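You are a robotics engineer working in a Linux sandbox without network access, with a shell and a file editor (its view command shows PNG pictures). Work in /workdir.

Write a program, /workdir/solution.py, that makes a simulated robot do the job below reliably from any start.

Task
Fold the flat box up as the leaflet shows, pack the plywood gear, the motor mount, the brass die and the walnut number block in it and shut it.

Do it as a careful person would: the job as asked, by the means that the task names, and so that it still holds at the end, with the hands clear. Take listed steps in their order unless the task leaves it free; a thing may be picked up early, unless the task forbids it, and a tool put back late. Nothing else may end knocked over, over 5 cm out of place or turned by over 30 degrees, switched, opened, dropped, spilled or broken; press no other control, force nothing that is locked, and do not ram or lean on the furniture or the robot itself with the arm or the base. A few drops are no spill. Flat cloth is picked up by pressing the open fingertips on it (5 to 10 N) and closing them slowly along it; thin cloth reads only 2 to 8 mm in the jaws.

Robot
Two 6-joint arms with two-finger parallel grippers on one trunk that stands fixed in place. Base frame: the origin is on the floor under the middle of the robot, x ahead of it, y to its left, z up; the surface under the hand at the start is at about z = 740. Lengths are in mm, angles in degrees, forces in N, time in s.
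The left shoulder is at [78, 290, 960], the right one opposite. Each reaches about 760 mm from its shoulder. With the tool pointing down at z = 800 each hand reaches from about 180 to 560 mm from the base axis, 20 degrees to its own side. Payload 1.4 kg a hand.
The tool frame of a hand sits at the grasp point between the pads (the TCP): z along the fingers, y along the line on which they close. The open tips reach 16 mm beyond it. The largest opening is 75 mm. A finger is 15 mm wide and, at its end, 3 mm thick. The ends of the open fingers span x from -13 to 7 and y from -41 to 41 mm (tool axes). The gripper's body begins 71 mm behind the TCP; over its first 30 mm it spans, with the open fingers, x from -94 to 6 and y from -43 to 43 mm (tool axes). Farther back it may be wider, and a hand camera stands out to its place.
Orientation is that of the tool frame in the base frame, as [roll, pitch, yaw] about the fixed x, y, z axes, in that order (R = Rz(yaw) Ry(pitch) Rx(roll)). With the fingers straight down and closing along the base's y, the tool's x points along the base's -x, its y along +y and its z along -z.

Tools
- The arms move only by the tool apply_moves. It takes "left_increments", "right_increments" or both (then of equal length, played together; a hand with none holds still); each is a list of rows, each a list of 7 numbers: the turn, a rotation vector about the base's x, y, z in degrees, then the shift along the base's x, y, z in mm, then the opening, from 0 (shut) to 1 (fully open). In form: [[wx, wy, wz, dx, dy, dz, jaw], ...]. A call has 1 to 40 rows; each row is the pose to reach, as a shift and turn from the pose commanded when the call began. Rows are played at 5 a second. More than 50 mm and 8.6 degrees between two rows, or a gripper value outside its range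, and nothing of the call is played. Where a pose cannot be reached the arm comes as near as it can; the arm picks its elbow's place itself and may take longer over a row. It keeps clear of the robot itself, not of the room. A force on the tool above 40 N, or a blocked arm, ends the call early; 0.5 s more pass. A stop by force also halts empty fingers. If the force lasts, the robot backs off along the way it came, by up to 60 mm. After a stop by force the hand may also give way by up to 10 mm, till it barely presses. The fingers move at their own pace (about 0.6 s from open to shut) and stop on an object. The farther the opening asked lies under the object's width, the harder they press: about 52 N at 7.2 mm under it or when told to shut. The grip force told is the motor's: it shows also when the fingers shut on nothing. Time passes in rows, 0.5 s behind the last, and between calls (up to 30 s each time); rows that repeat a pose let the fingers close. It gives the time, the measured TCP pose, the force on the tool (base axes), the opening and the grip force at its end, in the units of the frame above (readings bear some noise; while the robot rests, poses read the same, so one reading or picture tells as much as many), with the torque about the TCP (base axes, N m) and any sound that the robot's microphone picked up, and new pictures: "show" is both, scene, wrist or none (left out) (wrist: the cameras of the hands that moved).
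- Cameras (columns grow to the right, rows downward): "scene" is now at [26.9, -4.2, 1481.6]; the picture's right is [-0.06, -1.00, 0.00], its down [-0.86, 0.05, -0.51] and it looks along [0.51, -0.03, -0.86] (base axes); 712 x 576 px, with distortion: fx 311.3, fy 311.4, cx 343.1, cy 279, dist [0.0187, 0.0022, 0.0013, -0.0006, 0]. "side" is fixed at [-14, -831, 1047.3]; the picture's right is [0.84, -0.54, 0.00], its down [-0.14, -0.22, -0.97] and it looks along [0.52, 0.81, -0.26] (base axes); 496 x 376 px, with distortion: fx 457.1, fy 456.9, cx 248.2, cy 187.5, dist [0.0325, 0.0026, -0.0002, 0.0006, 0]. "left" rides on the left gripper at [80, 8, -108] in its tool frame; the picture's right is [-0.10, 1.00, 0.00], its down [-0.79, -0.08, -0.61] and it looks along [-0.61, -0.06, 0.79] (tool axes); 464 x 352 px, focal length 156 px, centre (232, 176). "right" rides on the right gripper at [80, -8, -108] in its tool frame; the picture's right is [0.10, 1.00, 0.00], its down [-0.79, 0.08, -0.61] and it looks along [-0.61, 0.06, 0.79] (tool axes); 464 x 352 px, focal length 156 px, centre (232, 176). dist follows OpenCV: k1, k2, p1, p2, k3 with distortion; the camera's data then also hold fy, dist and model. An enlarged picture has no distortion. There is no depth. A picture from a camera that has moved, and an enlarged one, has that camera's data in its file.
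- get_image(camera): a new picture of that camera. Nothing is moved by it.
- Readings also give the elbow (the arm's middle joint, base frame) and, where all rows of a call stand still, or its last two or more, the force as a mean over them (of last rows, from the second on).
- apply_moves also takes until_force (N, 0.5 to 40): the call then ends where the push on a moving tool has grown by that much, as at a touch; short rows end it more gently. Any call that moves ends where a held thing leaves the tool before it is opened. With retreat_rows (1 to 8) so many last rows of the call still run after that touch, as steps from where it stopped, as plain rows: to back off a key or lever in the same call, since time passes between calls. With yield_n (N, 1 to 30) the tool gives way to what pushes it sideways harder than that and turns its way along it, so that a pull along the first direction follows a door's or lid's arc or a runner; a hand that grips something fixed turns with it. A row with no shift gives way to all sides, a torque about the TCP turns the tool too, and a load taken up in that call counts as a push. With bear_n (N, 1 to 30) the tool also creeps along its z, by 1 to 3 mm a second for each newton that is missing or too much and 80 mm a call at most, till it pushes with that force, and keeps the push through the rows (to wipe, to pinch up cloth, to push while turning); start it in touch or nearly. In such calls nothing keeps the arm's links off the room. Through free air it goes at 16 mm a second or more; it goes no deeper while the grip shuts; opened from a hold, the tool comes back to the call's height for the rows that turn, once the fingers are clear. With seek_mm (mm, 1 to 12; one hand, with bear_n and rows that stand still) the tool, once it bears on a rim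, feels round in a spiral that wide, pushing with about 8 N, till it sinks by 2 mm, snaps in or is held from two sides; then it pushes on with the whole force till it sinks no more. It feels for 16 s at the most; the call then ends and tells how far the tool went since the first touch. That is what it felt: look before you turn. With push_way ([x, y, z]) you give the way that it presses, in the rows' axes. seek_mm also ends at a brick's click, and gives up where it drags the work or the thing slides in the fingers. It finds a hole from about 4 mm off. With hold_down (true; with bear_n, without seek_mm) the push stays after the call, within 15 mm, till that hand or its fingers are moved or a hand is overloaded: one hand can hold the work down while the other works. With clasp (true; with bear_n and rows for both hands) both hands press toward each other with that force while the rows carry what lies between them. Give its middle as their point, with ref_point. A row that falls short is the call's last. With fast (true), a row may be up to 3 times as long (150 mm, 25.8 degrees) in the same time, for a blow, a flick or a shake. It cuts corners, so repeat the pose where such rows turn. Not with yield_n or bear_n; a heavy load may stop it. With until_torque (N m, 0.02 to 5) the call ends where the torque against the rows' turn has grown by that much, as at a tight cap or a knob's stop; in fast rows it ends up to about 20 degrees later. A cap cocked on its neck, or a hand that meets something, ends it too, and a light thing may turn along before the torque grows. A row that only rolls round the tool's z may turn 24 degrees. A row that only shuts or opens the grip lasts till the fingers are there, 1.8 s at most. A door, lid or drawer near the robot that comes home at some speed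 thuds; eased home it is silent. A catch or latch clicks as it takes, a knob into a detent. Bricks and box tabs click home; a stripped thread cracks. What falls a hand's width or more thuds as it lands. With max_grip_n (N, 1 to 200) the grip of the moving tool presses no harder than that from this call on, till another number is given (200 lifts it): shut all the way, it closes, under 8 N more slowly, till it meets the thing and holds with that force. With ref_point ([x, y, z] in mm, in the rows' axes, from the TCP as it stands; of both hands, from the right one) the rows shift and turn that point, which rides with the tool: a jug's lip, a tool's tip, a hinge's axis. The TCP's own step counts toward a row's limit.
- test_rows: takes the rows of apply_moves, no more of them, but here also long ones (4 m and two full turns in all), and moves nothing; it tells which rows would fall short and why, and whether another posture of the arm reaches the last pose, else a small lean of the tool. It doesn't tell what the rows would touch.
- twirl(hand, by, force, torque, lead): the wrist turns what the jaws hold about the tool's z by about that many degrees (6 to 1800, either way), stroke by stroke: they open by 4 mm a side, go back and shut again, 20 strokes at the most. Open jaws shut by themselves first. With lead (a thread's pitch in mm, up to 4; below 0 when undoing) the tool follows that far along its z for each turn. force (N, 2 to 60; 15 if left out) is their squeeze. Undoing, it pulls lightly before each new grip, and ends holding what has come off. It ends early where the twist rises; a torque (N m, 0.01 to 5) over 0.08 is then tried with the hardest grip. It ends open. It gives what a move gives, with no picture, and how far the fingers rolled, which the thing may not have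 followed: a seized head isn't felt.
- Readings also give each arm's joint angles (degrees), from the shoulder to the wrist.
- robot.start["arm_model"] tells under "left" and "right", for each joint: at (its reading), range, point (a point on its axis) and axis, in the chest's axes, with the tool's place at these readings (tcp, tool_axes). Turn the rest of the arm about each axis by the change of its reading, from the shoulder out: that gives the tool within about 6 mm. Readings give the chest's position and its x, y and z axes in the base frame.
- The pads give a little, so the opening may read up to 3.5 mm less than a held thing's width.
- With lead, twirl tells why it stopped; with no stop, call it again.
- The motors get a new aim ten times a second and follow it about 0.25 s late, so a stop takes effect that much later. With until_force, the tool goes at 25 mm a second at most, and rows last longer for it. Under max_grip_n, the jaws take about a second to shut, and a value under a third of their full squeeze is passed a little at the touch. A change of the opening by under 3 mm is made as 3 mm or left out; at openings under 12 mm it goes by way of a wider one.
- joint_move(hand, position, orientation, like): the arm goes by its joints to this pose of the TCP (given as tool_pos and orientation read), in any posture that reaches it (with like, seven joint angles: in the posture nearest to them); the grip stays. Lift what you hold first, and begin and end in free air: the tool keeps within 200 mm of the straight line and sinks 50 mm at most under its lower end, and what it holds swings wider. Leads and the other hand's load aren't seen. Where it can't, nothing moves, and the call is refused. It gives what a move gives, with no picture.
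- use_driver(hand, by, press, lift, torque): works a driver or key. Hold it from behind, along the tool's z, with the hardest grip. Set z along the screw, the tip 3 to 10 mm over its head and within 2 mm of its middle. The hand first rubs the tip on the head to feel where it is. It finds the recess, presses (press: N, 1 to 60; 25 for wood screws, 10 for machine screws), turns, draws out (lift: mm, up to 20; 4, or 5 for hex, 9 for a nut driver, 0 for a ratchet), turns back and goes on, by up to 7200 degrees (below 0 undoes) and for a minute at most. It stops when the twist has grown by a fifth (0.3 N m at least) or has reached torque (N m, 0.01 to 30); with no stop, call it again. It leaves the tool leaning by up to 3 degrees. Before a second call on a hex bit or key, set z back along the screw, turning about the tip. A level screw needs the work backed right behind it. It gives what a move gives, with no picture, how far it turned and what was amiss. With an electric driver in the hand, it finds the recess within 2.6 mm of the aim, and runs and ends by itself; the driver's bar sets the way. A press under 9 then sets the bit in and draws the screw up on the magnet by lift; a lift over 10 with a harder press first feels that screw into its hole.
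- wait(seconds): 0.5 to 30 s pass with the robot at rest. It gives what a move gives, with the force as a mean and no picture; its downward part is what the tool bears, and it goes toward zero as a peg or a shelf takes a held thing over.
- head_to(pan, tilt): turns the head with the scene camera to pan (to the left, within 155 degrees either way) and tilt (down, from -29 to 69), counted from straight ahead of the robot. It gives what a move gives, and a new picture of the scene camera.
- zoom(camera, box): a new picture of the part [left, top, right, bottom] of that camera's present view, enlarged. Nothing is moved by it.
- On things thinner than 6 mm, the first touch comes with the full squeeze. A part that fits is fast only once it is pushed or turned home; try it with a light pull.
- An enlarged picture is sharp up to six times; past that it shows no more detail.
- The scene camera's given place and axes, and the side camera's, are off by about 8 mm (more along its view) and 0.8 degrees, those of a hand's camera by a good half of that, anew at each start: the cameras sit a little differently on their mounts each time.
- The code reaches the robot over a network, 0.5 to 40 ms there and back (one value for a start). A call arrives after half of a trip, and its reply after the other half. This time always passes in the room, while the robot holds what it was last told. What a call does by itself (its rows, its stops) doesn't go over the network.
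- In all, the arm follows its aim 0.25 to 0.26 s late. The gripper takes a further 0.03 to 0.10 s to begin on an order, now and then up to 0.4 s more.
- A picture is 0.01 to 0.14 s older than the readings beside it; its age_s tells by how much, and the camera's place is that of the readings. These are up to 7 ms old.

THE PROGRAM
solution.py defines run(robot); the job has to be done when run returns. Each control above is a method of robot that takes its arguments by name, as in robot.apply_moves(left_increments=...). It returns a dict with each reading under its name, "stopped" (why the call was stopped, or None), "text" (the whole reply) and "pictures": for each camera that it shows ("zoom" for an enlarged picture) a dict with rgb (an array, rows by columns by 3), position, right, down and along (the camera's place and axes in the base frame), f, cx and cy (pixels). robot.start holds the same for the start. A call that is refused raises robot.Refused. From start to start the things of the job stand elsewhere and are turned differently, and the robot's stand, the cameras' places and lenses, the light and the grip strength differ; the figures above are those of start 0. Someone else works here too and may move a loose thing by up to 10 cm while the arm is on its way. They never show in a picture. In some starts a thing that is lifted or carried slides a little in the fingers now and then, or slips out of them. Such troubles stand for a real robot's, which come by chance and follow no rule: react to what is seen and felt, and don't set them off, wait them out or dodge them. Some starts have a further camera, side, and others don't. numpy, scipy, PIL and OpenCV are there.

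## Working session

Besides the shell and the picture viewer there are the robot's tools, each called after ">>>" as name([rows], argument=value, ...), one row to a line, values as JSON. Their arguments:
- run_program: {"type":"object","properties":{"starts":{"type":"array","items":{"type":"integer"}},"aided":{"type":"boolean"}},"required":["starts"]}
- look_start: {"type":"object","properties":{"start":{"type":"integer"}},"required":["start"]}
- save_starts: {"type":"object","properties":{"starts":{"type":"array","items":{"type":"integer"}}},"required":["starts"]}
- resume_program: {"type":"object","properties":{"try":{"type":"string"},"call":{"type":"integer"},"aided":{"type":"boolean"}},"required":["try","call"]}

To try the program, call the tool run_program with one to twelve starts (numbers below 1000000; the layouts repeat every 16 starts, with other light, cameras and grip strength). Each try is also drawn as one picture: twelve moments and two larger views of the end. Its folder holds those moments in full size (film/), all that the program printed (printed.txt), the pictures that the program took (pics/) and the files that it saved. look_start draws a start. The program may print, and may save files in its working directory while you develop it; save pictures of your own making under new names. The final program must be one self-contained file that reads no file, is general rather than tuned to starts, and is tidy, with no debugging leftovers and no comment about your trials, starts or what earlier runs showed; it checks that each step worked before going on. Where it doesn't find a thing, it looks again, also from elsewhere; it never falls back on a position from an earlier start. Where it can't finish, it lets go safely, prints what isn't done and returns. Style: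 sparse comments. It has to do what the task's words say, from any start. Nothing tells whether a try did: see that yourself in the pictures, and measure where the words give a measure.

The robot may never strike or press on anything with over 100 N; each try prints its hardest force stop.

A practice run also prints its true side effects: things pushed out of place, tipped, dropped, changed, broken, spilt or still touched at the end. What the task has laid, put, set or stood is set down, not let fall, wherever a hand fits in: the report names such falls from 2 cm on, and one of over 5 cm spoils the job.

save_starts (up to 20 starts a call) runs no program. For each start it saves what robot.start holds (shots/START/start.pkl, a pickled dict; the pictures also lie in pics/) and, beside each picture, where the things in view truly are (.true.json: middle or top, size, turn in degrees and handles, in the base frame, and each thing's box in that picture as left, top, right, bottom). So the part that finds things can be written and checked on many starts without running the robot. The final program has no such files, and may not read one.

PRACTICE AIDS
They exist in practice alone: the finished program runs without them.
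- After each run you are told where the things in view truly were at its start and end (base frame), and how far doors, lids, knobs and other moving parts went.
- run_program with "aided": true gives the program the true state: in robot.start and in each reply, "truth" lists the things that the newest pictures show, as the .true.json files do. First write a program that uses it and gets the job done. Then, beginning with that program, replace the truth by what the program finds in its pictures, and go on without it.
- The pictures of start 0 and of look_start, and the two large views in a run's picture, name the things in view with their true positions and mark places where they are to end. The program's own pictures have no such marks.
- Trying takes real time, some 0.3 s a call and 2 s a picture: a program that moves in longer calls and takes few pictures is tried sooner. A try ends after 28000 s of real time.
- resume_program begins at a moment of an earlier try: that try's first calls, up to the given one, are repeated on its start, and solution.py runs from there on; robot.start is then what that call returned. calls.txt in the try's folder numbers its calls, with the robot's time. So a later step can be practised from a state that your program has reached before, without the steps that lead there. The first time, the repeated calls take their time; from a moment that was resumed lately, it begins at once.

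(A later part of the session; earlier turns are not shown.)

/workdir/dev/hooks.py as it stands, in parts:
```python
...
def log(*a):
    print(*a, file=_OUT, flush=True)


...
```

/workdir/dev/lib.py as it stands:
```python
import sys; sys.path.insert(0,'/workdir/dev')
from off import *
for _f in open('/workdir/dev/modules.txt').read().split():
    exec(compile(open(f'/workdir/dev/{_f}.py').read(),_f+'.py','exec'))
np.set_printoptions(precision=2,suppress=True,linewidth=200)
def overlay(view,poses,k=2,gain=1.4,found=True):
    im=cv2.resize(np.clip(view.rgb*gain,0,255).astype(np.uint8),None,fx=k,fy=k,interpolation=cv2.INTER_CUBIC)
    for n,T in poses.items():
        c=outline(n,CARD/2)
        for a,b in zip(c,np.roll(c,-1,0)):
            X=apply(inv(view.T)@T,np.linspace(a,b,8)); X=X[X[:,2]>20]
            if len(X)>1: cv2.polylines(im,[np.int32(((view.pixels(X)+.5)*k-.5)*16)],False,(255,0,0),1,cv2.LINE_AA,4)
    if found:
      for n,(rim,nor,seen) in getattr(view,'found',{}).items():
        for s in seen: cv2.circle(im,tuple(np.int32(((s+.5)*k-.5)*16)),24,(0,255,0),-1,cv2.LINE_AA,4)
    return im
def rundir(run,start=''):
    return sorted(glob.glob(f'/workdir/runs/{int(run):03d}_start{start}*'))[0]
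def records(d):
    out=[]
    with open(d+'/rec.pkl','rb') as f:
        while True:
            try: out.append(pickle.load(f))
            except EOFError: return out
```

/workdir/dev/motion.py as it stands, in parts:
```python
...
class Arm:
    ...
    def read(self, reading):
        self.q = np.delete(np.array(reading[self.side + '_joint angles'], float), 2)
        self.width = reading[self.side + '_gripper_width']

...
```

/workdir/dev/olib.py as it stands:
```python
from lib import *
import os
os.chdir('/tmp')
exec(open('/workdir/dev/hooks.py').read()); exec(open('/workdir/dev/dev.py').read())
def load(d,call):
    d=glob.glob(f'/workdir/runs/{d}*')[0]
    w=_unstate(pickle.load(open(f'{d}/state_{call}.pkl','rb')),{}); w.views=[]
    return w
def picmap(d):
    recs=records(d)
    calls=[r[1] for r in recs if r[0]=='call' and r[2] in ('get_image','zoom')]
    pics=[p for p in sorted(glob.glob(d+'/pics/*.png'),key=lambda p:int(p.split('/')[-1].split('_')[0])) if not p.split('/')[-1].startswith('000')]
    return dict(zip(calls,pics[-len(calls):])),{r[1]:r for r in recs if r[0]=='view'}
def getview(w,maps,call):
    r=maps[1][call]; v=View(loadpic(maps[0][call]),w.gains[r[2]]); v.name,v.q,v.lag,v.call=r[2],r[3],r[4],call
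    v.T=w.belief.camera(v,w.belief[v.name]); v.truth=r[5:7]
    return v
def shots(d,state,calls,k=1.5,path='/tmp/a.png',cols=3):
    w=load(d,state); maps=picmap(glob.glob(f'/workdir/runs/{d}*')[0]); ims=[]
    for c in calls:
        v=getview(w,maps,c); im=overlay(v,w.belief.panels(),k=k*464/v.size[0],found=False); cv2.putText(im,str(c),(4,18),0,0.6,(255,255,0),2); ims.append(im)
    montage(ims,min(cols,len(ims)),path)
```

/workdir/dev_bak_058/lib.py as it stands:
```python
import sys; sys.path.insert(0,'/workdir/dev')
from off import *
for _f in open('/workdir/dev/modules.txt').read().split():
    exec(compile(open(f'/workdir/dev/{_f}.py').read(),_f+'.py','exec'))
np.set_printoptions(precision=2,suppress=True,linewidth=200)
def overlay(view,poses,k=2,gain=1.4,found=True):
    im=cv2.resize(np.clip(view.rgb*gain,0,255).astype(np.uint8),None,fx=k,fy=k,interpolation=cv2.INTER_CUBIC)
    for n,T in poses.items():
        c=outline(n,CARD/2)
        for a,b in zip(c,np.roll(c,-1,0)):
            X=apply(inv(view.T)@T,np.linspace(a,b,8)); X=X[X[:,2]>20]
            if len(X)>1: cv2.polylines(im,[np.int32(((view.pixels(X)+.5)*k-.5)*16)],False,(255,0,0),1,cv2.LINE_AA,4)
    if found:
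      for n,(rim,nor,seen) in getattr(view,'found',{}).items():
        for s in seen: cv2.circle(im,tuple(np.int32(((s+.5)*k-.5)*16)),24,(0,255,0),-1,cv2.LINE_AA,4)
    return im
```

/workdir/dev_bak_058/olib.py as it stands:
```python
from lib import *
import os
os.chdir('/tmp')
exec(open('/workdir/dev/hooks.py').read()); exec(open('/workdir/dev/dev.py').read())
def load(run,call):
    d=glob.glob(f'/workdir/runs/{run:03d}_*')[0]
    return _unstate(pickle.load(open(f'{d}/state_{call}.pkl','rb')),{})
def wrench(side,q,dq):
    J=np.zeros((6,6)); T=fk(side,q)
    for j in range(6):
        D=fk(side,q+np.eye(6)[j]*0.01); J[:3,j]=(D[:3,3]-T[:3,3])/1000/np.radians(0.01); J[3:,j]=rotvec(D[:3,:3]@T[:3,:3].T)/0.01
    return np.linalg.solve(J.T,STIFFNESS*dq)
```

```bash
cd /workdir/dev; python3 lg.py 078_start51 | cut -c1-330 | awk 'NR==2 || NR>12'
```

```text
46 t110 surveyed 335 -205 57 e-4 2 -0.2 | leaflet 444 -382 die 552 -60 block 521 31 6018 483 130 gear 320 53 mount 410 25
131 t333 s107 carry [ 340. -120.] 74.0 R 16  m136 g0 be- -2/-1
139 t345 s138 prise top R 3 -5 m144 g0
147 t360 s146 prise top R 3 -5 m152 g0 top 2/2 inner 3/-0
155 t373 s154 prise top R 2 -6 m160 g0
163 t386 s162 prise top R 4 -4 m168 g0
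171 t399 s170 prise top R 2 -6 m176 g1 top 4/9! inner 6/2
181 t418 s180 prise top R 5 -3 m186 g0 inner 8/2! s+ 79/80
189 t432 s188 prise top R -0 -8 m194 g0 top 7/14! inner 9/3!
197 t445 s196 sweep back_ear- R 15 29 m207 g0 top 7/14! inner 10/3! s- 76/76 be- 87/86
210 t482 s209 sweep front_ear+ L 15 25 m220 g0 top 7/14! inner 10/3! s+ 76/76 fe+ 86/85
223 t520 s222 sweep front_ear- L 11 19 m232 g0 top 7/14! inner 10/3! s- 72/71 fe- 86/84
235 t552 s234 straighten side- R 16 16 m239 g0 top 7/14! inner 10/3! s- 80/80
242 t565 no way for [ sweep back_ear+ ]
242 t565 relocate sweep back_ear+  places 18s [(77, 6), (40, 4), (21, 3)]
243 t565 transfer mount R 10 8 False @245 R mount [ 493. -204.] e-6,1,1 @253 R mount [ 533. -155.] e-5,1,-0
254 t603 transfer block L 7 8 False @256 L block [496. 36.] e8,3,-2 MISHAP the block has been moved ['transfer', 'close_in'] m258 g0 top 8/14! inner 10/3!
261 t610 transfer block L 7 8 False @263 L block [460. 35.] e-7,2,-4 MISHAP the block has been moved ['transfer', 'close_in'] m263 g0 top 7/14! inner 9/3!
266 t613 transfer block L 8 6 False @268 L block no @269 scene block no MISHAP the block is not where it was ['transfer', 'close_in'] m269 g0 top 7/14! inner 9/3! @272 scene block no @275 scene block [461. 32.] e-6,-1,0
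275 t633 transfer block L 8 6 False @277 L block no @278 scene block no MISHAP the block is not where it was ['transfer', 'close_in'] m280 g0 top 7/14! inner 9/3! @283 scene block no @286 scene block [461. 32.] e-6,-1,0
286 t655 transfer block L 8 6 False @288 L block no @289 scene block no MISHAP the block is not where it was ['transfer', 'close_in'] m291 g0 top 7/14! inner 9/3! @294 scene block no @297 scene block [461. 32.] e-6,-1,0
297 t678 transfer block L 8 6 False @299 L block no @300 scene block no MISHAP the block is not where it was ['transfer', 'close_in'] m302 g0 top 7/14! inner 9/3! @305 scene block no @308 scene block [461. 32.] e-6,-1,0
308 t699 transfer block L 8 6 False @310 L block no @311 scene block no MISHAP the block is not where it was ['transfer', 'close_in'] m313 g0 top 7/14! inner 9/3! @316 scene block no @319 scene block [461. 32.] e-6,-1,0
319 t721 transfer block L 8 6 False @321 L block no @322 scene block no MISHAP the block is not where it was ['transfer', 'close_in'] m324 g0 top 7/14! inner 9/3! @327 scene block no @330 scene block [461. 32.] e-6,-1,0
330 t743 transfer block L 8 6 False @332 L block [462. 34.] e-5,1,0 @340 L block [546. 87.] e-8,4,0
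341 t768 s242 carry [ 380. -120.] 68.0 R 16  m346 g0 top 7/14! inner 9/3! s+ 82/80
349 t782 no way for [ sweep back_ear+ ]
349 t782 relocate sweep back_ear+  places 18s [(52, 2), (49, 5), (31, 3)]
350 t782 transfer die R 9 6 False @352 R die [548. -60.] e-9,0,0 @360 R die [268. 1.] e-4,-1,0
361 t826 s349 carry [ 400. -140.] 62.0 R 16  m366 g0 top 8/14! inner 9/3!
369 t836 s368 sweep back_ear+ R -18 -23 m379 g0 top 8/14! inner 9/3! s+ 74/73 be+ 83/82
382 t872 s381 straighten side+ R 16 16 m386 g0 top 8/14! inner 9/3! s+ 81/81
389 t885 s388 straighten side- R 16 16 m392 g0 top 7/14!
395 t894 no way for [ roll front ]
395 t894 relocate roll front  places 23s [(47, 3), (46, 3), (45, 3), (45, 3)]
396 t894 transfer mount R 8 4 False @398 R mount no @399 scene mount no MISHAP the mount is not where it was ['transfer', 'close_in'] m399 g0 top 6/14! @402 scene mount no @405 scene mount [ 533. -155.] e-5,1,-0
405 t933 transfer mount R 8 4 False @407 R mount no @408 scene mount no MISHAP the mount is not where it was ['transfer', 'close_in'] m410 g0 top 7/14! inner 9/3! @413 scene mount no @416 scene mount [ 533. -155.] e-5,1,-0
416 t950 transfer mount R 8 4 False @418 R mount no @419 scene mount no MISHAP the mount is not where it was ['transfer', 'close_in'] m421 g0 top 8/14! inner 9/3! be+ 84/82 @424 scene mount no @427 scene mount [ 533. -154.] e-5,2,-0
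427 t966 transfer mount R 8 4 False @429 R mount no @430 scene mount no MISHAP the mount is not where it was ['transfer', 'close_in'] m432 g0 top 8/14! inner 9/3! be- 89/86 @435 scene mount no @438 scene mount [ 533. -154.] e-5,2,-0
438 t983 transfer mount R 8 4 False @440 R mount no @441 scene mount no MISHAP the mount is not where it was ['transfer', 'close_in'] m443 g0 inner 9/3! @446 scene mount no @449 scene mount [ 533. -154.] e-5,2,-0
449 t999 transfer mount R 8 4 False @451 R mount no @452 scene mount no MISHAP the mount is not where it was ['transfer', 'close_in'] m454 g0 inner 9/3! @457 scene mount no @460 scene mount [ 533. -154.] e-5,2,-0
460 t1016 transfer mount R 8 4 False @462 R mount no @463 scene mount no MISHAP the mount is not where it was ['transfer', 'close_in'] m465 g0 inner 9/3! @468 scene mount no @471 scene mount [ 533. -154.] e-5,2,-0
471 t1032 transfer mount R 8 4 False @473 R mount no @474 scene mount no MISHAP the mount is not where it was ['transfer', 'close_in'] m476 g0 inner 9/3! @479 scene mount no @482 scene mount [ 533. -154.] e-5,2,-0
482 t1048 transfer mount R 8 4 False @484 R mount no @485 scene mount no MISHAP the mount is not where it was ['transfer', 'close_in'] m487 g0 inner 9/3! @490 scene mount no @493 scene mount [ 533. -154.] e-5,2,-0
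493 t1065 transfer mount R 8 4 False @495 R mount no @496 scene mount no MISHAP the mount is not where it was ['transfer', 'close_in'] m498 g0 inner 9/3! @501 scene mount no @504 scene mount [ 533. -154.] e-5,2,-0
504 t1082 transfer mount R 8 4 False @506 R mount no @507 scene mount no MISHAP the mount is not where it was ['transfer', 'close_in'] m507 g0 top 8/14! fe+ 88/85 @510 scene mount no @513 scene mount [ 533. -154.] e-5,2,-0
513 t1098 transfer mount R 8 4 False @515 R mount no @516 scene mount no MISHAP the mount is not where it was ['transfer', 'close_in'] m516 g0 top 7/14! be+ 86/82! @519 scene mount no @522 scene mount [ 533. -154.] e-5,2,-0
522 t1114 transfer mount R 8 4 False @524 R mount no @525 scene mount no MISHAP the mount is not where it was ['transfer', 'close_in'] m527 g0 @530 scene mount no @533 scene mount [ 533. -154.] e-5,2,-0
533 t1132 transfer mount R 8 4 False @535 R mount no @536 scene mount no MISHAP the mount is not where it was ['transfer', 'close_in'] m538 g0 @541 scene mount no @544 scene mount [ 533. -154.] e-5,2,-0
544 t1151 transfer mount R 8 4 False STAGE MISHAP Trouble the mount can not be brought to its place ['fold_up', 'relocate', 'relocate', 'clear_for', '<genexpr>', 'bring_near', 'set_aside', 'handle', 'handle']
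TROUBLE the mount can not be brought to its place [ persist call fold_up relocate relocate clear_for <genexpr> bring_near set_aside handle handle ]
end 1160.5 { back : 0 fe+ : 85 s+ : 80 s- : 80 be+ : 82 front : 0 be- : 86 top : 14 fe- : 84 lid : 0 flap : 0 w- : 0 w+ : 0 inner : 3} 
```

```bash
cd /workdir/dev; python3 lg.py 078_start51 46 131 | cut -c1-260; cat t5.py; python3 t5.py 078_start51 268 269 275 398 399 405
```

```text
46 t110 surveyed 335 -205 57 e-4 2 -0.2 | leaflet 444 -382 die 552 -60 block 521 31 6018 483 130 gear 320 53 mount 410 25
47 t110 s46 prise side+ R 13 13 m53 g1 s+ 19/18
58 t142 s57 prise side+ R 13 13 m63 g0 s+ 32/33
66 t158 s65 bend side+ R 2 2 m71 g0 s+ 81/80
74 t180 s73 prise side- R 15 15 m79 g1 s- 5/6
84 t198 s83 prise side- R 15 15 m89 g0 s- 23/23
92 t213 s91 prise side- R 15 15 m97 g0 s- 35/34
100 t226 s99 bend side- R 14 14 m105 g0 s- 80/80
107 t249 relocate prise top  places 35s [(102, 10), (100, 10), (100, 10), (98, 10)]
108 t249 transfer gear R 13 8 False @110 R gear [317. 55.] e-7,2,0 @118 R gear [ 265. -591.] e-3,2,0
119 t304 transfer mount R 10 6 False @122 R mount [410. 26.] e-5,1,-1 @130 R mount [ 495. -204.] e-4,1,1
131 t333 s107 carry [ 340. -120.] 74.0 R 16  m136 g0 be- -2/-1
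from olib import *
import sys
def pics(d,calls,cols=3,w=520):
    d=glob.glob(f'/workdir/runs/{d}*')[0]; m=picmap(d)[0]; ims=[]
    for c in calls:
        c=min([k for k in m if k>=c]); im=np.array(Image.open(m[c]).convert('RGB')); im=cv2.resize(im,(w,int(w*0.78)),interpolation=cv2.INTER_AREA if im.shape[1]>w else cv2.INTER_CUBIC)
        im=np.clip(im*(125/im.mean()),0,255).astype(np.uint8); cv2.putText(im,str(c),(4,18),0,0.6,(255,255,0),2); ims.append(im)
    montage(ims,min(cols,len(ims)),'/tmp/a.png')
if __name__=='__main__': pics(sys.argv[1],list(map(int,sys.argv[2:])))
```

View /tmp/a.png

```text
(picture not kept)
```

```bash
cd /workdir/dev; cat survey.py
```

```text
PARTS = {'plywood gear': vec(51, 51, 18), 'motor mount': vec(56, 40, 16), 'brass die': vec(34, 34, 16),
         'walnut number block': vec(58, 36, 18)}
ROUND = 'plywood gear', 'brass die'
# Ranges of tint and hue.
PART_COLOURS = {'plywood gear': (0.3, 0.8, -0.045, 0.035), 'motor mount': (-0.18, 0.25, -0.05, 0.06),
                'brass die': (0.5, 1.6, 0.04, 0.2), 'walnut number block': (0.35, 1.1, -0.17, -0.045)}
LEAFLET, LEAFLET_SLOPE = vec(420, 335), 63


def find_table(views):
    """The table's top as a block, with x pointing away from the robot, and the walls at its other edges.
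    An edge that is out of view is taken to leave room for the arms at rest."""
    grid = plan_grid((450, 0), 1100, 5, TABLE_Z)
    px = views[-1].project(grid)
    table, inside = views[-1].sample(np.max([view.table for view in views], 0), px) > 0.5, views[-1].inside(px)
    labels = ndimage.label(ndimage.binary_opening(table, iterations=2))[0]
    table = (labels > 0) & (np.bincount(labels.ravel())[labels] > 200)
    rim = table & ~ndimage.binary_erosion(table)
    points, clear = grid[rim], ndimage.binary_erosion(inside, iterations=3)[rim]
    ways = turns(2, np.arange(0, 360, 0.5))[:, :, 0]
    reach = points @ ways.T
    ends = np.quantile(reach, 0.995, 0)
    support = (np.abs(reach[clear] - ends + 3) < 6).sum(0)
    sides = support.reshape(4, -1).sum(0).argmax() + 180 * np.arange(4)
    sides = np.roll(sides, 2 - ends[sides].argmin())
    T = pose(rz(sides[0] / 2), (0, 0, TABLE_Z))
    walls = {'wall %d' % k: (pose(rz(i / 2), ways[i] * max(ends[i], 560 * (support[i] < 20))), vec(0, -2000, 0), vec(500, 2000, 2500))
             for k, i in enumerate(sides) if k != 2}
    return (T, np.r_[-ends[sides[2:]], -500], np.r_[ends[sides[:2]], 500]), walls


def find_leaflet(views, table):
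    """The leaflet leans away from the robot. Gives it as a block, and the share of its outline that shows."""
    view = views[-1]
    blue = np.max([v.table for v in views], 0)
    bright = np.median(view.light[view.table > 0.5]) * 1.2
    paper = np.max([between(v.tint, -0.05, 0.3, 0.06) * (v.light > bright) for v in views], 0) * (1 - blue)
    half = LEAFLET[0] / 2
    rim = np.array([(x, 0, 0, -1) for x in np.linspace(-half, half, 22)[1:-1]]
                   + [(s * half, y, s, 0) for s in (-1, 1) for y in np.arange(10, 160, 20)])

    def scores(places, heading, off):
        R = rz(heading - 90) @ rx(LEAFLET_SLOPE)
        inner, outer = (view.project(places[..., None, :] + (rim[:, :2] + k * rim[:, 2:]) @ R[:, :2].T) for k in (-off, off))
        return (view.sample(paper, inner) * (0.1 + view.sample(blue, outer)) - view.sample(blue, inner)).mean(-1)

    best = 0, np.degrees(np.arctan2(table[0][1, 0], table[0][0, 0])), 600, -100
    for span, cell, turn in ((500, 12, 25), (15, 3, 5)):
        grid, middle, best = plan_grid(best[2:], span, cell, TABLE_Z).reshape(-1, 3), best[1], (-np.inf,)
        for heading in middle + np.linspace(-turn, turn, 11):
            score = scores(grid, heading, cell + 3)
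            best = max(best, (score.max(), heading, *grid[score.argmax(), :2]))
    T = pose(rz(best[1] - 90) @ rx(LEAFLET_SLOPE), (*best[2:], TABLE_Z))
    return (T, vec(-half, 0, -150), vec(half, LEAFLET[1], 0)), best[0]


def find_things(view, table, known, height=28):
    """Low blocks round the small, coloured things on the table, apart from the outlines that are known."""
    mask = np.zeros(view.size[::-1], np.uint8)
    for corners in known:
        view.fill(mask, corners, 1)
    grid = plan_grid((450, 0), 900, 3, TABLE_Z)
    px = view.project(grid)
    coloured = ((np.abs(view.tint) > 0.25) | (view.hue > 0.1)) * (1 - view.table)
    foot, top = (ndimage.binary_fill_holes(view.sample(coloured, view.project(grid + z * UP)) > 0.5) for z in (0, height - 4))
    foot &= (block_gap(apply(inv(table[0]), grid), *table[1:]) < -10) & ~ndimage.binary_dilation(view.sample(mask, px), iterations=5)
    labels = ndimage.label(ndimage.binary_opening(foot & top, iterations=3))[0]
    things = []
    for number, window in enumerate(ndimage.find_objects(labels), 1):
        centre, size, turn = cv2.minAreaRect(np.float32(grid[window][labels[window] == number][:, :2]))
        if max(size) < 190:
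            half = vec(*size, 0) / 2 + (3, 3, 0)
            things.append((pose(rz(turn), (*centre, TABLE_Z)), -half, half + height * UP))
    return things


def top_of(block):
    T, low, high = block
    return apply(T, [(x, y, high[2]) for x, y in (low[:2], (high[0], low[1]), high[:2], (low[0], high[1]))])


def is_gone(view, block):
    """Whether the bare table shows where something lay."""
    T, low, high = block
    points = plan_grid((0, 0), 0.6 * high[:2], 3, high[2] / 2).reshape(-1, 3)
    return view.sample(view.table, view.project(apply(T, points))).mean() > 0.6


def part_face(name, points):
    """How much of its colour a part's top face has at these points of its own plane."""
    x, y = np.abs(points[..., 0]), np.abs(points[..., 1])
    radius, half = np.hypot(x, y), PARTS[name] / 2
    if name == 'plywood gear':
        depth = np.minimum(22.4 + 3.2 * np.clip(2 * np.cos(16 * np.arctan2(y, x)), -1, 1) - radius, radius - 4)
    elif name == 'brass die':
        depth = half[0] - radius
    else:
        depth = np.minimum(half[0] - x, half[1] - y)
        depth = np.minimum(depth, radius - 11 if name == 'motor mount' else np.maximum(np.maximum(x - 20, y - 5), 0.2))
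    return np.clip(depth / 2 + 0.5, 0, 1)


def find_part(view, name, centre, span, floor=TABLE_Z):
    """The pose of a part's underside within span of a place, and how well it matches (1 at best)."""
    size, colours = PARTS[name], PART_COLOURS[name]
    like = between(view.tint, *colours[:2], 0.1) * between(view.hue, *colours[2:], 0.025)
    best = 0, 0, *centre[:2]
    step = {'plywood gear': 4.5, 'brass die': 180}.get(name, 12)
    yaws, lean = np.arange(0, 22 if name == 'plywood gear' else 180, step), np.zeros(2)
    for span, cell in ((span, 2), (6, 1)):
        patch = plan_grid((0, 0), np.hypot(*size[:2]) / 2 + 3, cell, 0)
        grid = plan_grid(best[2:], span + patch.max(), cell, floor + size[2])
        px = view.project(grid)
        light = view.sample(view.light, px) + 1
        image = view.sample(like, px) * light / cv2.dilate(cv2.blur(light, (5, 5)), np.ones((24 // cell,) * 2, np.uint8))
        best = (-np.inf,)
        for yaw in yaws:
            top, *sides = (part_face(name, (patch - np.r_[k * lean, 0]) @ rz(yaw)) for k in (0, 0.3, 0.6, 0.9))
            template = np.float32(np.maximum(top, 0.4 * np.max(sides, 0)))
            score = cv2.matchTemplate(image, template, cv2.TM_CCOEFF_NORMED)
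            score *= np.clip(cv2.matchTemplate(image, template, cv2.TM_CCORR) / template.sum() / 0.4, 0, 1)
            i, j = np.unravel_index(score.argmax(), score.shape)
            best = max(best, (score[i, j], yaw, *grid[i + len(patch) // 2, j + len(patch) // 2, :2]))
        ray = view.T[:3, 3] - (*best[2:], floor + size[2])
        yaws, lean = best[1] + np.linspace(-0.7, 0.7, 9) * step, ray[:2] / (ray[2] + size[2]) * size[2]
    return pose(rz(best[1]), (*best[2:], floor)), best[0]
```

```bash
cd /workdir/dev; python3 lg.py 078_start53 | cut -c1-300 | awk 'NR==2' ; python3 lg.py 078_start53 | cut -c1-300 | tail -24; echo; python3 lg.py 078_start57 | cut -c1-300 | grep -n "surveyed\|transfer\|rake\|relocate\|carry\|TROUBLE\|back "; echo; python3 lg.py 078_start60 | cut -c1-300 | grep "surveyed\|transfer\|rake\|relocate\|carry\|TROUBLE\|back "
```

```text
48 t128 surveyed 385 -141 33 e-7 -5 -1.3 | leaflet 480 -292 gear 504 86 5018 558 190 mount 682 176 die 731 45 block 594 113
523 t1048 relocate prise wing+  places 16s [(75, 6), (75, 6), (73, 6), (68, 6)]
524 t1048 transfer die L -7 -5 False @527 L die [648. 42.] e-11,-8,0 @535 L die [434. 151.] e-2,-3,0
536 t1087 s523 carry [400. 20.] 74.0 L 16 26 m541 g0 s+ 94/91 w- 95/94
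544 t1100 s543 prise wing+ R 10 10 m550 g0 w+ 26/26
553 t1122 s552 prise wing+ R 14 14 m558 g0 s+ 92/91 w+ 38/39
561 t1136 s560 bend wing+ R 16 8 m566 g0 w+ 71/71
569 t1158 s568 overbend wing+ R 16 16 m574 g0 w+ 89/90
577 t1181 s576 lift back R -4 11 m586 g0 back 6/6 lid 14/39! flap 65/65
589 t1212 no way for [ sweep back ]
589 t1212 relocate sweep back  places 10s [(38, 2), (37, 2), (36, 2), (35, 2)]
590 t1212 s589 carry [380. -60.] 74.0 L 16 28 m596 g0 lid 14/39! s+ 98/92! fe- 86/90!
599 t1244 s598 sweep back R 1 14 m608 g0 back 4/6 lid 25/22 flap 68/72 s+ 92/91 w+ 91/89
611 t1282 s610 sweep back R -0 -8 m620 g0 flap 71/72
623 t1320 s622 sweep back R 0 1 m632 g0
635 t1358 no way for [ sweep back ]
635 t1358 relocate sweep back  places 6s [(35, 2), (22, 2), (22, 2), (12, 2)]
636 t1358 s635 carry [380. -20.] 74.0 L 16 28 m642 g0 back 6/7 lid 26/25 s+ 99/92!
645 t1386 s644 sweep back R 4 6 m654 g0 flap 73/72 s+ 99/91!
657 t1422 s656 sweep back R 3 10 m666 g0 s+ 91/91
669 t1460 s668 sweep back R 6 11 m678 g0 flap 71/72 w+ 90/89
681 t1501 s680 sweep back R 8 8 m690 g0 lid 29/28
693 t1541 s692 sweep back R -1 -6 m702 g0 STAGE MISHAP Trouble the back does not come R ['fold_up', 'take', 'take']
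TROUBLE the back does not come R [ persist call fold_up take take ]
end 1596.4 { fe+ : 90 back : 6 be+ : 86 s+ : 91 lid : 29 w+ : 89 be- : 81 s- : 89 w- : 93 front : 90 flap : 72 fe- : 90 top : 78 inner : 101} 

2:47 t118 surveyed 323 -299 59 e-2 -6 -0.5 | fe+ 13/-0! leaflet 441 -451 gear 580 -83 mount 383 -2 die 501 -122 block 473 -46 8018 526 82
16:162 t355 relocate prise top  places 111s [(87, 8), (86, 8), (85, 8), (85, 8)]
17:163 t355 transfer mount R 12 7 False @165 R mount [384. -3.] e3,-10,-1 @173 R mount [ 277. -688.] e-9,-5,0
18:174 t410 transfer die R 10 10 False @176 R die [ 501. -123.] e-1,-12,0 @184 R die [ 559. -197.] e-4,-12,0
19:185 t434 transfer block R 9 7 False @187 R block [472. -43.] e0,-8,-1 @195 R block [ 506. -265.] e-3,-11,-2
20:196 t454 s162 carry [ 360. -180.] 74.0 R 16  m201 g0
35:325 t697 relocate sweep back_ear+  places 21s [(151, 14), (63, 5), (52, 5), (47, 5)]
36:326 t697 s325 carry [ 400. -160.] 68.0 R 16  m331 g0
55:566 t1172 relocate prise wing+  places 13s [(80, 6), (79, 6), (79, 6), (77, 6)]
56:567 t1172 s566 carry [ 400. -100.] 80.0 R 16 27 m572 g0 s+ 87/90
64:635 t1356 s634 lift back R 11 26 m644 g0 top 72/79! back 10/12 lid 6/3 flap 78/78
65:647 t1389 s646 sweep back R 2 14 m656 g0 top 71/79! back 42/12! lid 5/5
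67:659 t1428 transfer mount R 10 16 True @661 R mount [ 276. -689.] e-10,-6,0 @671 R mount [ 431. -131.] e0,-10,-2
68:672 t1466 transfer die R 9 13 True @674 R die [ 558. -196.] e-5,-11,0 @683 R die [ 363. -132.] e-1,-8,0
69:684 t1490 transfer gear R 3 13 True @686 R gear [579. -83.] e-2,-12,0 @695 R gear no STAGE MISHAP Trouble the block can not be reached ['pack', 'pack']
70:TROUBLE the block can not be reached [ persist call pack pack ]
71:end 1519.4 { fe+ : 90 s+ : 90 inner : 100 front : 90 top : 79 back : 41 be+ : 86 s- : 89 fe- : 90 be- : 85 flap : 81 lid : 5 w+ : 92 w- : 89} 

46 t117 surveyed 249 -143 48 e-12 3 -0.1 | leaflet 360 -430 gear 500 -19 mount 636 226 die 642 28 7018 -120 -729 8018 372 108 9018 515 164 10018 -301 -830
73 t178 relocate prise side+  @74 scene block no @77 scene block no @78 scene block no @79 scene block no @81 R block no @82 scene block no @83 scene block no @84 scene block no @87 scene block no @88 scene block no @89 scene block no @91 L block [371. 106.] e-10,-0,-0 places 57s [(116, 11), (113, 1
92 t215 transfer block R 9 9 False @95 R block [368. 103.] e-13,-3,-0 @103 R block [ 536. -187.] e-15,-2,0
104 t270 transfer gear R 8 9 False @106 R gear [498. -24.] e-14,-5,0 @114 R gear [547. -85.] e-14,-5,0
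115 t288 s73 carry [340. -80.] 68.0 R 15  m120 g0
182 t401 relocate bend side+  places 64s [(99, 9), (96, 9), (89, 9), (73, 7)]
183 t401 s182 carry [360. -60.] 74.0 R 15  m189 g0
208 t486 relocate prise top  places 61s [(94, 9), (94, 9), (88, 9), (68, 7)]
484 t1014 relocate prise wing+  places 16s [(80, 6), (68, 6), (67, 6), (61, 6)]
485 t1014 s484 carry [400. -20.] 74.0 R 16 27 m490 g1 be- 80/80
537 t1159 s536 lift back R 5 20 m546 g0 back 14/7! lid 1/36! flap 76/70!
549 t1189 s548 sweep back R 1 11 x559 R locT m558 g0 front 90/90 back 32/7! lid 20/18 flap 73/70
562 t1228 transfer block R 8 14 True @564 R block [ 539. -186.] e-12,-1,0 @574 R block [426. -70.] e-10,1,-1
575 t1269 transfer gear R 7 13 True @577 R gear [549. -81.] e-12,-1,0 @586 R gear no
587 t1296 transfer die R -11 -3 True @589 R die [640. 23.] e-15,-4,0 @598 R die [437. -14.] e-11,1,0
599 t1322 rake mount L 14 @601 L mount [635. 228.] e-12,0,-0 @603 L mount [588. 267.] e-11,-0,-0 STAGE MISHAP Trouble the mount can not be reached ['pack', 'pack']
TROUBLE the mount can not be reached [ persist call pack pack ]
end 1347.0 { s- : 89 front : 90 fe- : 90 top : 79 back : 33 inner : 100 s+ : 90 be- : 83 fe+ : 90 lid : 18 w- : 93 be+ : 87 w+ : 94 flap : 70} 
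```

```bash
cd /workdir/dev; python3 calls.py 078_start53 577 611 | cut -c1-200; python3 calls.py 078_start57 635 658 | cut -c1-200; python3 t5.py 078_start53 586 587 605 608 609 632
```

```text
578 l 12 w0/0 g41 [-59, 27, 87] z [-0.4 -0.3 -0.8] F [0 0 2] lag [ 0 -1  0  1  1 -1] 
580 l 11 w0/0 g41 [-55, 30, -1] z [-0.4 -0.3 -0.8] F [-2  3 23] lag [ 0 -7 -3 -5 -4  1] 
581 r 19 w34/34 g0 [[-300, -27, 79], [-332, -26, 69]] z [ 0.3 -0.4 -0.9] F [ 3  0 -2] lag [ 1  1 -1  1  1 -1] 
583 r 20 w2/0 g54 [-181, -30, 178] z [-0.5 -0.4 -0.8] F [-2 -3 -4] lag [ 0 -1  2 -3 -2 -1] 
584 wait
585 r 9 w34/34 g0 [[-230, -32, 168], [-264, -31, 175]] z [-0.2 -0.4 -0.9] F [ 0 -1 -2] lag [-1  1  1 -2 -1 -1] 
586 l 10 w0/0 g41 [-61, 22, 94] z [-0.4 -0.3 -0.8] F [ 0  0 -2] lag [ 0  1  1 -2 -1  0] 
591 r 7 w34/34 g0 [[-330, -49, 241], [-364, -54, 241]] z [ 0.  -0.3 -1. ] F [-1  0 -2] lag [ 0  1  1 -1  1  2] 
592 l 23 w40/40 g0 [[-6, 68, 81], [-5, 107, 73]] z [-0.  -0.2 -1. ] F [-1  0 -1] lag [ 0  1  1 -1 -1  1] 
594 l 8 w2/0 g54 [-4, 88, 30] z [ 0.  -0.2 -1. ] F [ 2 -2  0] lag [ 0  1 -1  1  0 -1] 
595 l 8 w2/0 g54 [-78, 92, 30] z [ 0.  -0.2 -1. ] F [-1  4  2] lag [ 0 -2  1 -1  0 -1] 
596 l 6 w40/40 g0 [[-77, 65, 77], [-75, 105, 69]] z [ 0.  -0.2 -1. ] F [ 0  0 -3] lag [ 0  2  1 -1  0  1] 
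600 l 7 w0/0 g40 [25, -7, 89] z [-0.5 -0.2 -0.8] F [ 4 -2  0] lag [ 0  2 -1  1  1  1] 
602 l 11 w0/0 g41 [26, -1, 0] z [-0.5 -0.1 -0.8] F [-1  3 24] lag [ 0 -7 -4 -4 -3  0] 
603 r 22 w0/0 g40 [-318, 30, 12] z [ 0.4 -0.1 -0.9] F [1 0 1] lag [ 1 -1 -1  1  1 -1] 
605 r 30 w0/0 g41 [-59, 29, 181] z [ 0.4 -0.1 -0.9] F [-3 -1 -1] lag [ 0 -1  1  1  0 -1] 
606 wait
607 r 14 w0/0 g41 [-239, 28, 148] z [ 0.4 -0.1 -0.9] F [-2  2 -1] lag [ 1  0  1 -1  1  2] 
608 l 10 w0/0 g40 [22, -8, 93] z [-0.6 -0.2 -0.8] F [-1  0 -1] lag [ 0  2  1 -2  0  1] 
636 l 15 w0/0 g40 [-49, 43, 84] z [-0.4 -0.2 -0.9] F [-3  3  0] lag [ 0 -1  1  1  1 -1] 
638 l 11 w0/0 g41 [-43, 46, -2] z [-0.4 -0.1 -0.9] F [ 0  5 24] lag [ 0 -8 -4 -4 -5  1] 
639 r 21 w34/34 g0 [[-267, 2, 75], [-301, 3, 80]] z [-0.1 -0.2 -1. ] F [-2  1  0] lag [ 1 -1  1  1 -1 -1] 
641 r 20 w2/0 g53 [-191, 2, 182] z [-0.6 -0.2 -0.8] F [-4 -3 -2] lag [-1 -1  2 -2 -2 -1] 
642 wait
643 r 9 w34/34 g0 [[-222, -3, 161], [-254, -2, 174]] z [-0.4 -0.2 -0.9] F [ 0  0 -2] lag [ 0  2  1 -1 -1 -1] 
644 l 11 w0/0 g41 [-50, 37, 96] z [-0.4 -0.2 -0.9] F [ 0  0 -1] lag [ 0  2  1 -1  0  0] 
648 l 12 w0/0 g41 [14, -8, 90] z [-0.5 -0.1 -0.8] F [ 2 -3  0] lag [ 1  2 -2  1  1  1] 
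650 l 11 w0/0 g41 [21, -2, 0] z [-0.5 -0.1 -0.8] F [-2  3 25] lag [ 0 -8 -4 -5 -2  0] 
651 r 16 w0/0 g40 [-320, 27, 10] z [ 0.5 -0.6 -0.6] F [0 0 1] lag [ 1 -1 -1  1  2  0] 
653 r 30 w0/0 g40 [-63, 22, 184] z [ 0.2 -0.6 -0.8] F [-2 -1 -1] lag [-1 -1  1 -1 -1 -2] 
654 wait
655 r 16 w0/0 g40 [-257, 24, 135] z [ 0.3 -0.6 -0.7] F [-1  2  0] lag [ 1  0  1 -2  2  2] 
656 l 11 w0/0 g40 [14, -10, 96] z [-0.6 -0.1 -0.8] F [-1  0 -1] lag [ 0  2  1 -1  0  1] 
```

View /tmp/a.png

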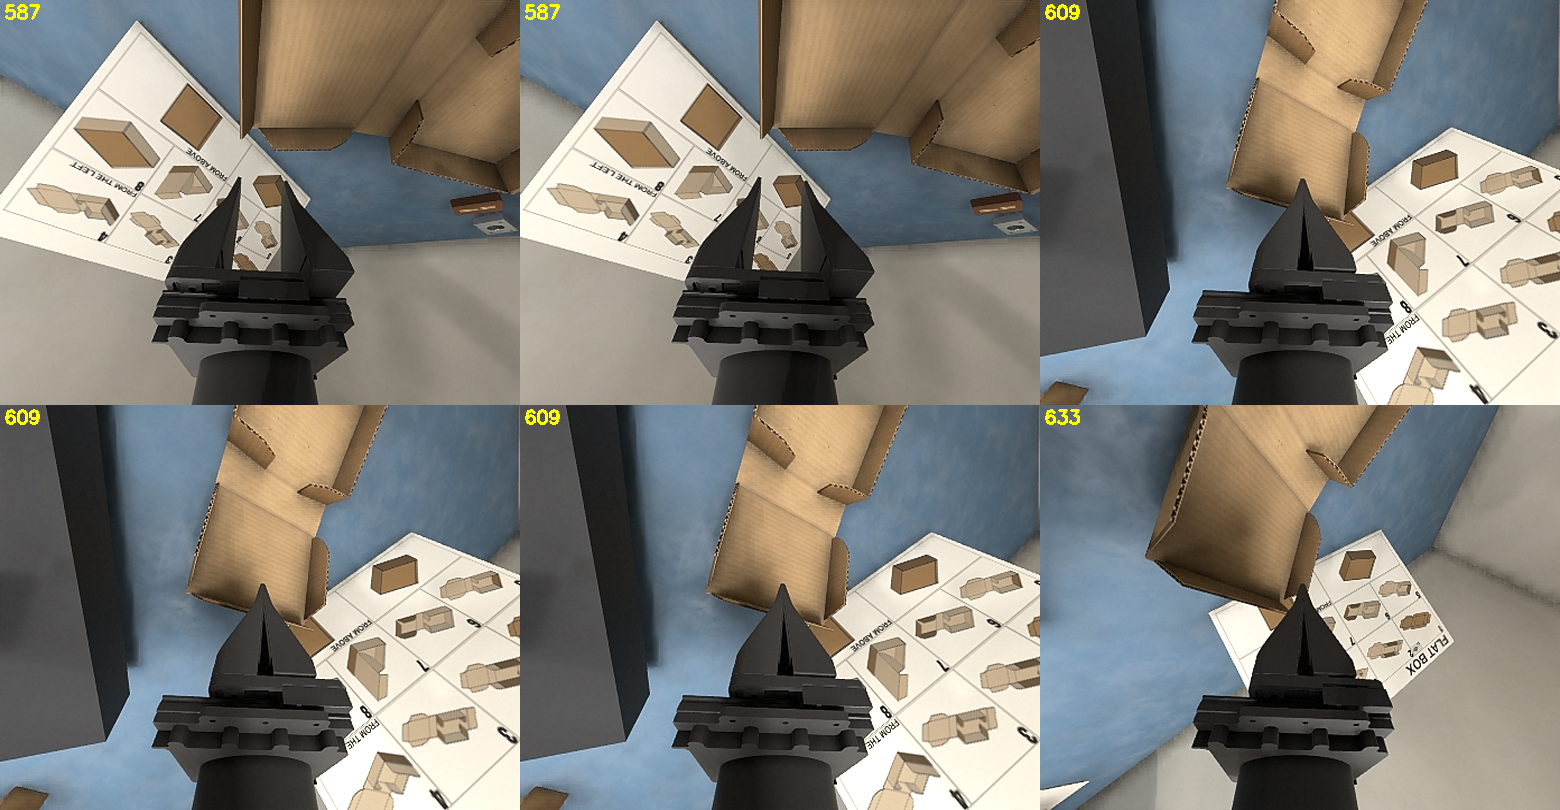

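```bash
cd /workdir/runs/078_start53; ls . film; tail -130 calls.txt | grep -n wait | head; cd /workdir/dev; python3 - <<'EOF'
from olib import *
import glob
for s in (39,48,49,50,53,56,57,60,61,63,78):
    d=glob.glob(f'/workdir/runs/078_start{s}')[0]
    t=open(d+'/log.txt').read().split('\n')
    out=[]
    for i,l in enumerate(t):
        if "'back')" in l and 'no way' not in l and 'relocate' not in l:
            m=[x for x in t[i+1:i+12] if x.startswith('    m')][0]
            out.append(l.split(']',1)[1].split("('")[1][:4]+l[-12:]+' => '+' '.join(re.findall(r'(?:back|lid|be\+|be-) \S+',m)))
    be=re.findall(r'(be[+-]) (\d+)/(\d+)',' '.join(t)); be={k:b for k,a,b in be}
    print(s,be,out)
EOF
```

```text
.:
calls.txt
film
film.png
log.txt
pics
printed.txt
rec.pkl
solution.py
state_105.pkl
state_107.pkl
state_113.pkl
state_115.pkl
state_121.pkl
state_123.pkl
state_129.pkl
state_131.pkl
state_144.pkl
state_149.pkl
state_154.pkl
state_159.pkl
state_165.pkl
state_167.pkl
state_173.pkl
state_175.pkl
state_181.pkl
state_185.pkl
state_191.pkl
state_193.pkl
state_203.pkl
state_205.pkl
state_216.pkl
state_220.pkl
state_230.pkl
state_232.pkl
state_233.pkl
state_240.pkl
state_242.pkl
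state_252.pkl
state_260.pkl
state_265.pkl
state_267.pkl
state_272.pkl
state_274.pkl
state_335.pkl
state_337.pkl
state_377.pkl
state_380.pkl
state_428.pkl
state_430.pkl
state_436.pkl
state_438.pkl
state_444.pkl
state_446.pkl
state_452.pkl
state_454.pkl
state_460.pkl
state_464.pkl
state_470.pkl
state_472.pkl
state_478.pkl
state_48.pkl
state_480.pkl
state_486.pkl
state_488.pkl
state_494.pkl
state_496.pkl
state_502.pkl
state_506.pkl
state_512.pkl
state_514.pkl
state_520.pkl
state_522.pkl
state_523.pkl
state_536.pkl
state_541.pkl
state_543.pkl
state_55.pkl
state_550.pkl
state_552.pkl
state_558.pkl
state_560.pkl
state_566.pkl
state_568.pkl
state_57.pkl
state_574.pkl
state_576.pkl
state_586.pkl
state_588.pkl
state_589.pkl
state_596.pkl
state_598.pkl
state_608.pkl
state_610.pkl
state_620.pkl
state_622.pkl
state_63.pkl
state_632.pkl
state_634.pkl
state_635.pkl
state_642.pkl
state_644.pkl
state_65.pkl
state_654.pkl
state_656.pkl
state_666.pkl
state_668.pkl
state_678.pkl
state_680.pkl
state_690.pkl
state_692.pkl
state_702.pkl
state_704.pkl
state_72.pkl
state_74.pkl
state_81.pkl
state_83.pkl
state_89.pkl
state_91.pkl
state_97.pkl
state_99.pkl

film:
00_0s.png
01_170s.png
02_345s.png
03_563s.png
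04_840s.png
05_970s.png
06_1050s.png
07_1160s.png
08_1325s.png
09_1468s.png
10_1547s.png
11_1596s.png
6:584 1207.0 s wait
28:606 1276.4 s wait
40:618 1314.3 s wait
52:630 1352.3 s wait
74:652 1416.1 s wait
86:664 1454.1 s wait
98:676 1494.8 s wait
110:688 1535.2 s wait
122:700 1575.5 s wait
39 {'be+': '85', 'be-': '83'} ['lift right 10 25 => back 18/13! lid -2/4!', 'swee) right 5 17 => back 41/13! lid 5/6']
48 {'be+': '87', 'be-': '86'} ['lift) right 6 18 => back 12/14 lid 1/12!', 'lift) right 1 17 => back 18/20 lid 2/10!', 'lift) right -5 9 => back 22/23 lid -0/10!', 'swee right -0 12 => back 40/22! lid 2/0']
49 {'be+': '84', 'be-': '85'} ['lift) right 9 24 => back 11/14 lid 2/12!', "swee') right 4 5 => back -0/14! lid 9/-3!", 'lift right 10 26 => back 14/15 lid -0/11!', 'swee) right 3 14 => back 40/15! lid 2/0']
50 {'be+': '84', 'be-': '82'} ['lift) right 6 21 => back 8/9 lid 11/32! be+ 91/84!', 'swee) right 1 13 => back 35/9! lid 14/13 be+ 91/84!']
53 {'be+': '86', 'be-': '81'} ['lift right -4 11 => back 6/6 lid 14/39!', 'swee) right 1 14 => back 4/6 lid 25/22', 'swee right -0 -8 => ', "swee') right 0 1 => ", "swee') right 4 6 => ", 'swee) right 3 10 => ', 'swee) right 6 11 => ', "swee') right 8 8 => lid 29/28", 'swee right -1 -6 => ']
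56 {'be+': '85', 'be-': '84'} ['lift) right 7 21 => back 13/14 lid -0/12!', 'lift) right 6 19 => back 20/20 lid -0/9!', 'swee) right 3 15 => back 39/20! lid 3/0']
57 {'be-': '81', 'be+': '86'} ['lift right 11 26 => back 10/12 lid 6/3', 'swee) right 2 14 => back 42/12! lid 5/5']
60 {'be+': '87', 'be-': '80'} ['lift) right 5 20 => back 14/7! lid 1/36!', 'swee) right 1 11 => back 32/7! lid 20/18']
61 {'be+': '85', 'be-': '90'} ['lift) right 5 20 => back 13/14 lid 1/12!', 'lift) right 6 18 => back 19/21 lid 2/9!', 'swee) right 0 11 => back 40/21!']
63 {'be+': '82', 'be-': '85'} ['lift) right 7 22 => back 11/13 lid 7/19!', 'swee) right 3 15 => back 37/13! lid 11/6!']
78 {'be+': '85', 'be-': '85'} ['lift) right 7 22 => back 13/15 lid 1/12!', 'lift) right 6 20 => back 17/20 lid 2/10!', 'swee) right 5 17 => back 37/20! lid 6/0!']
```

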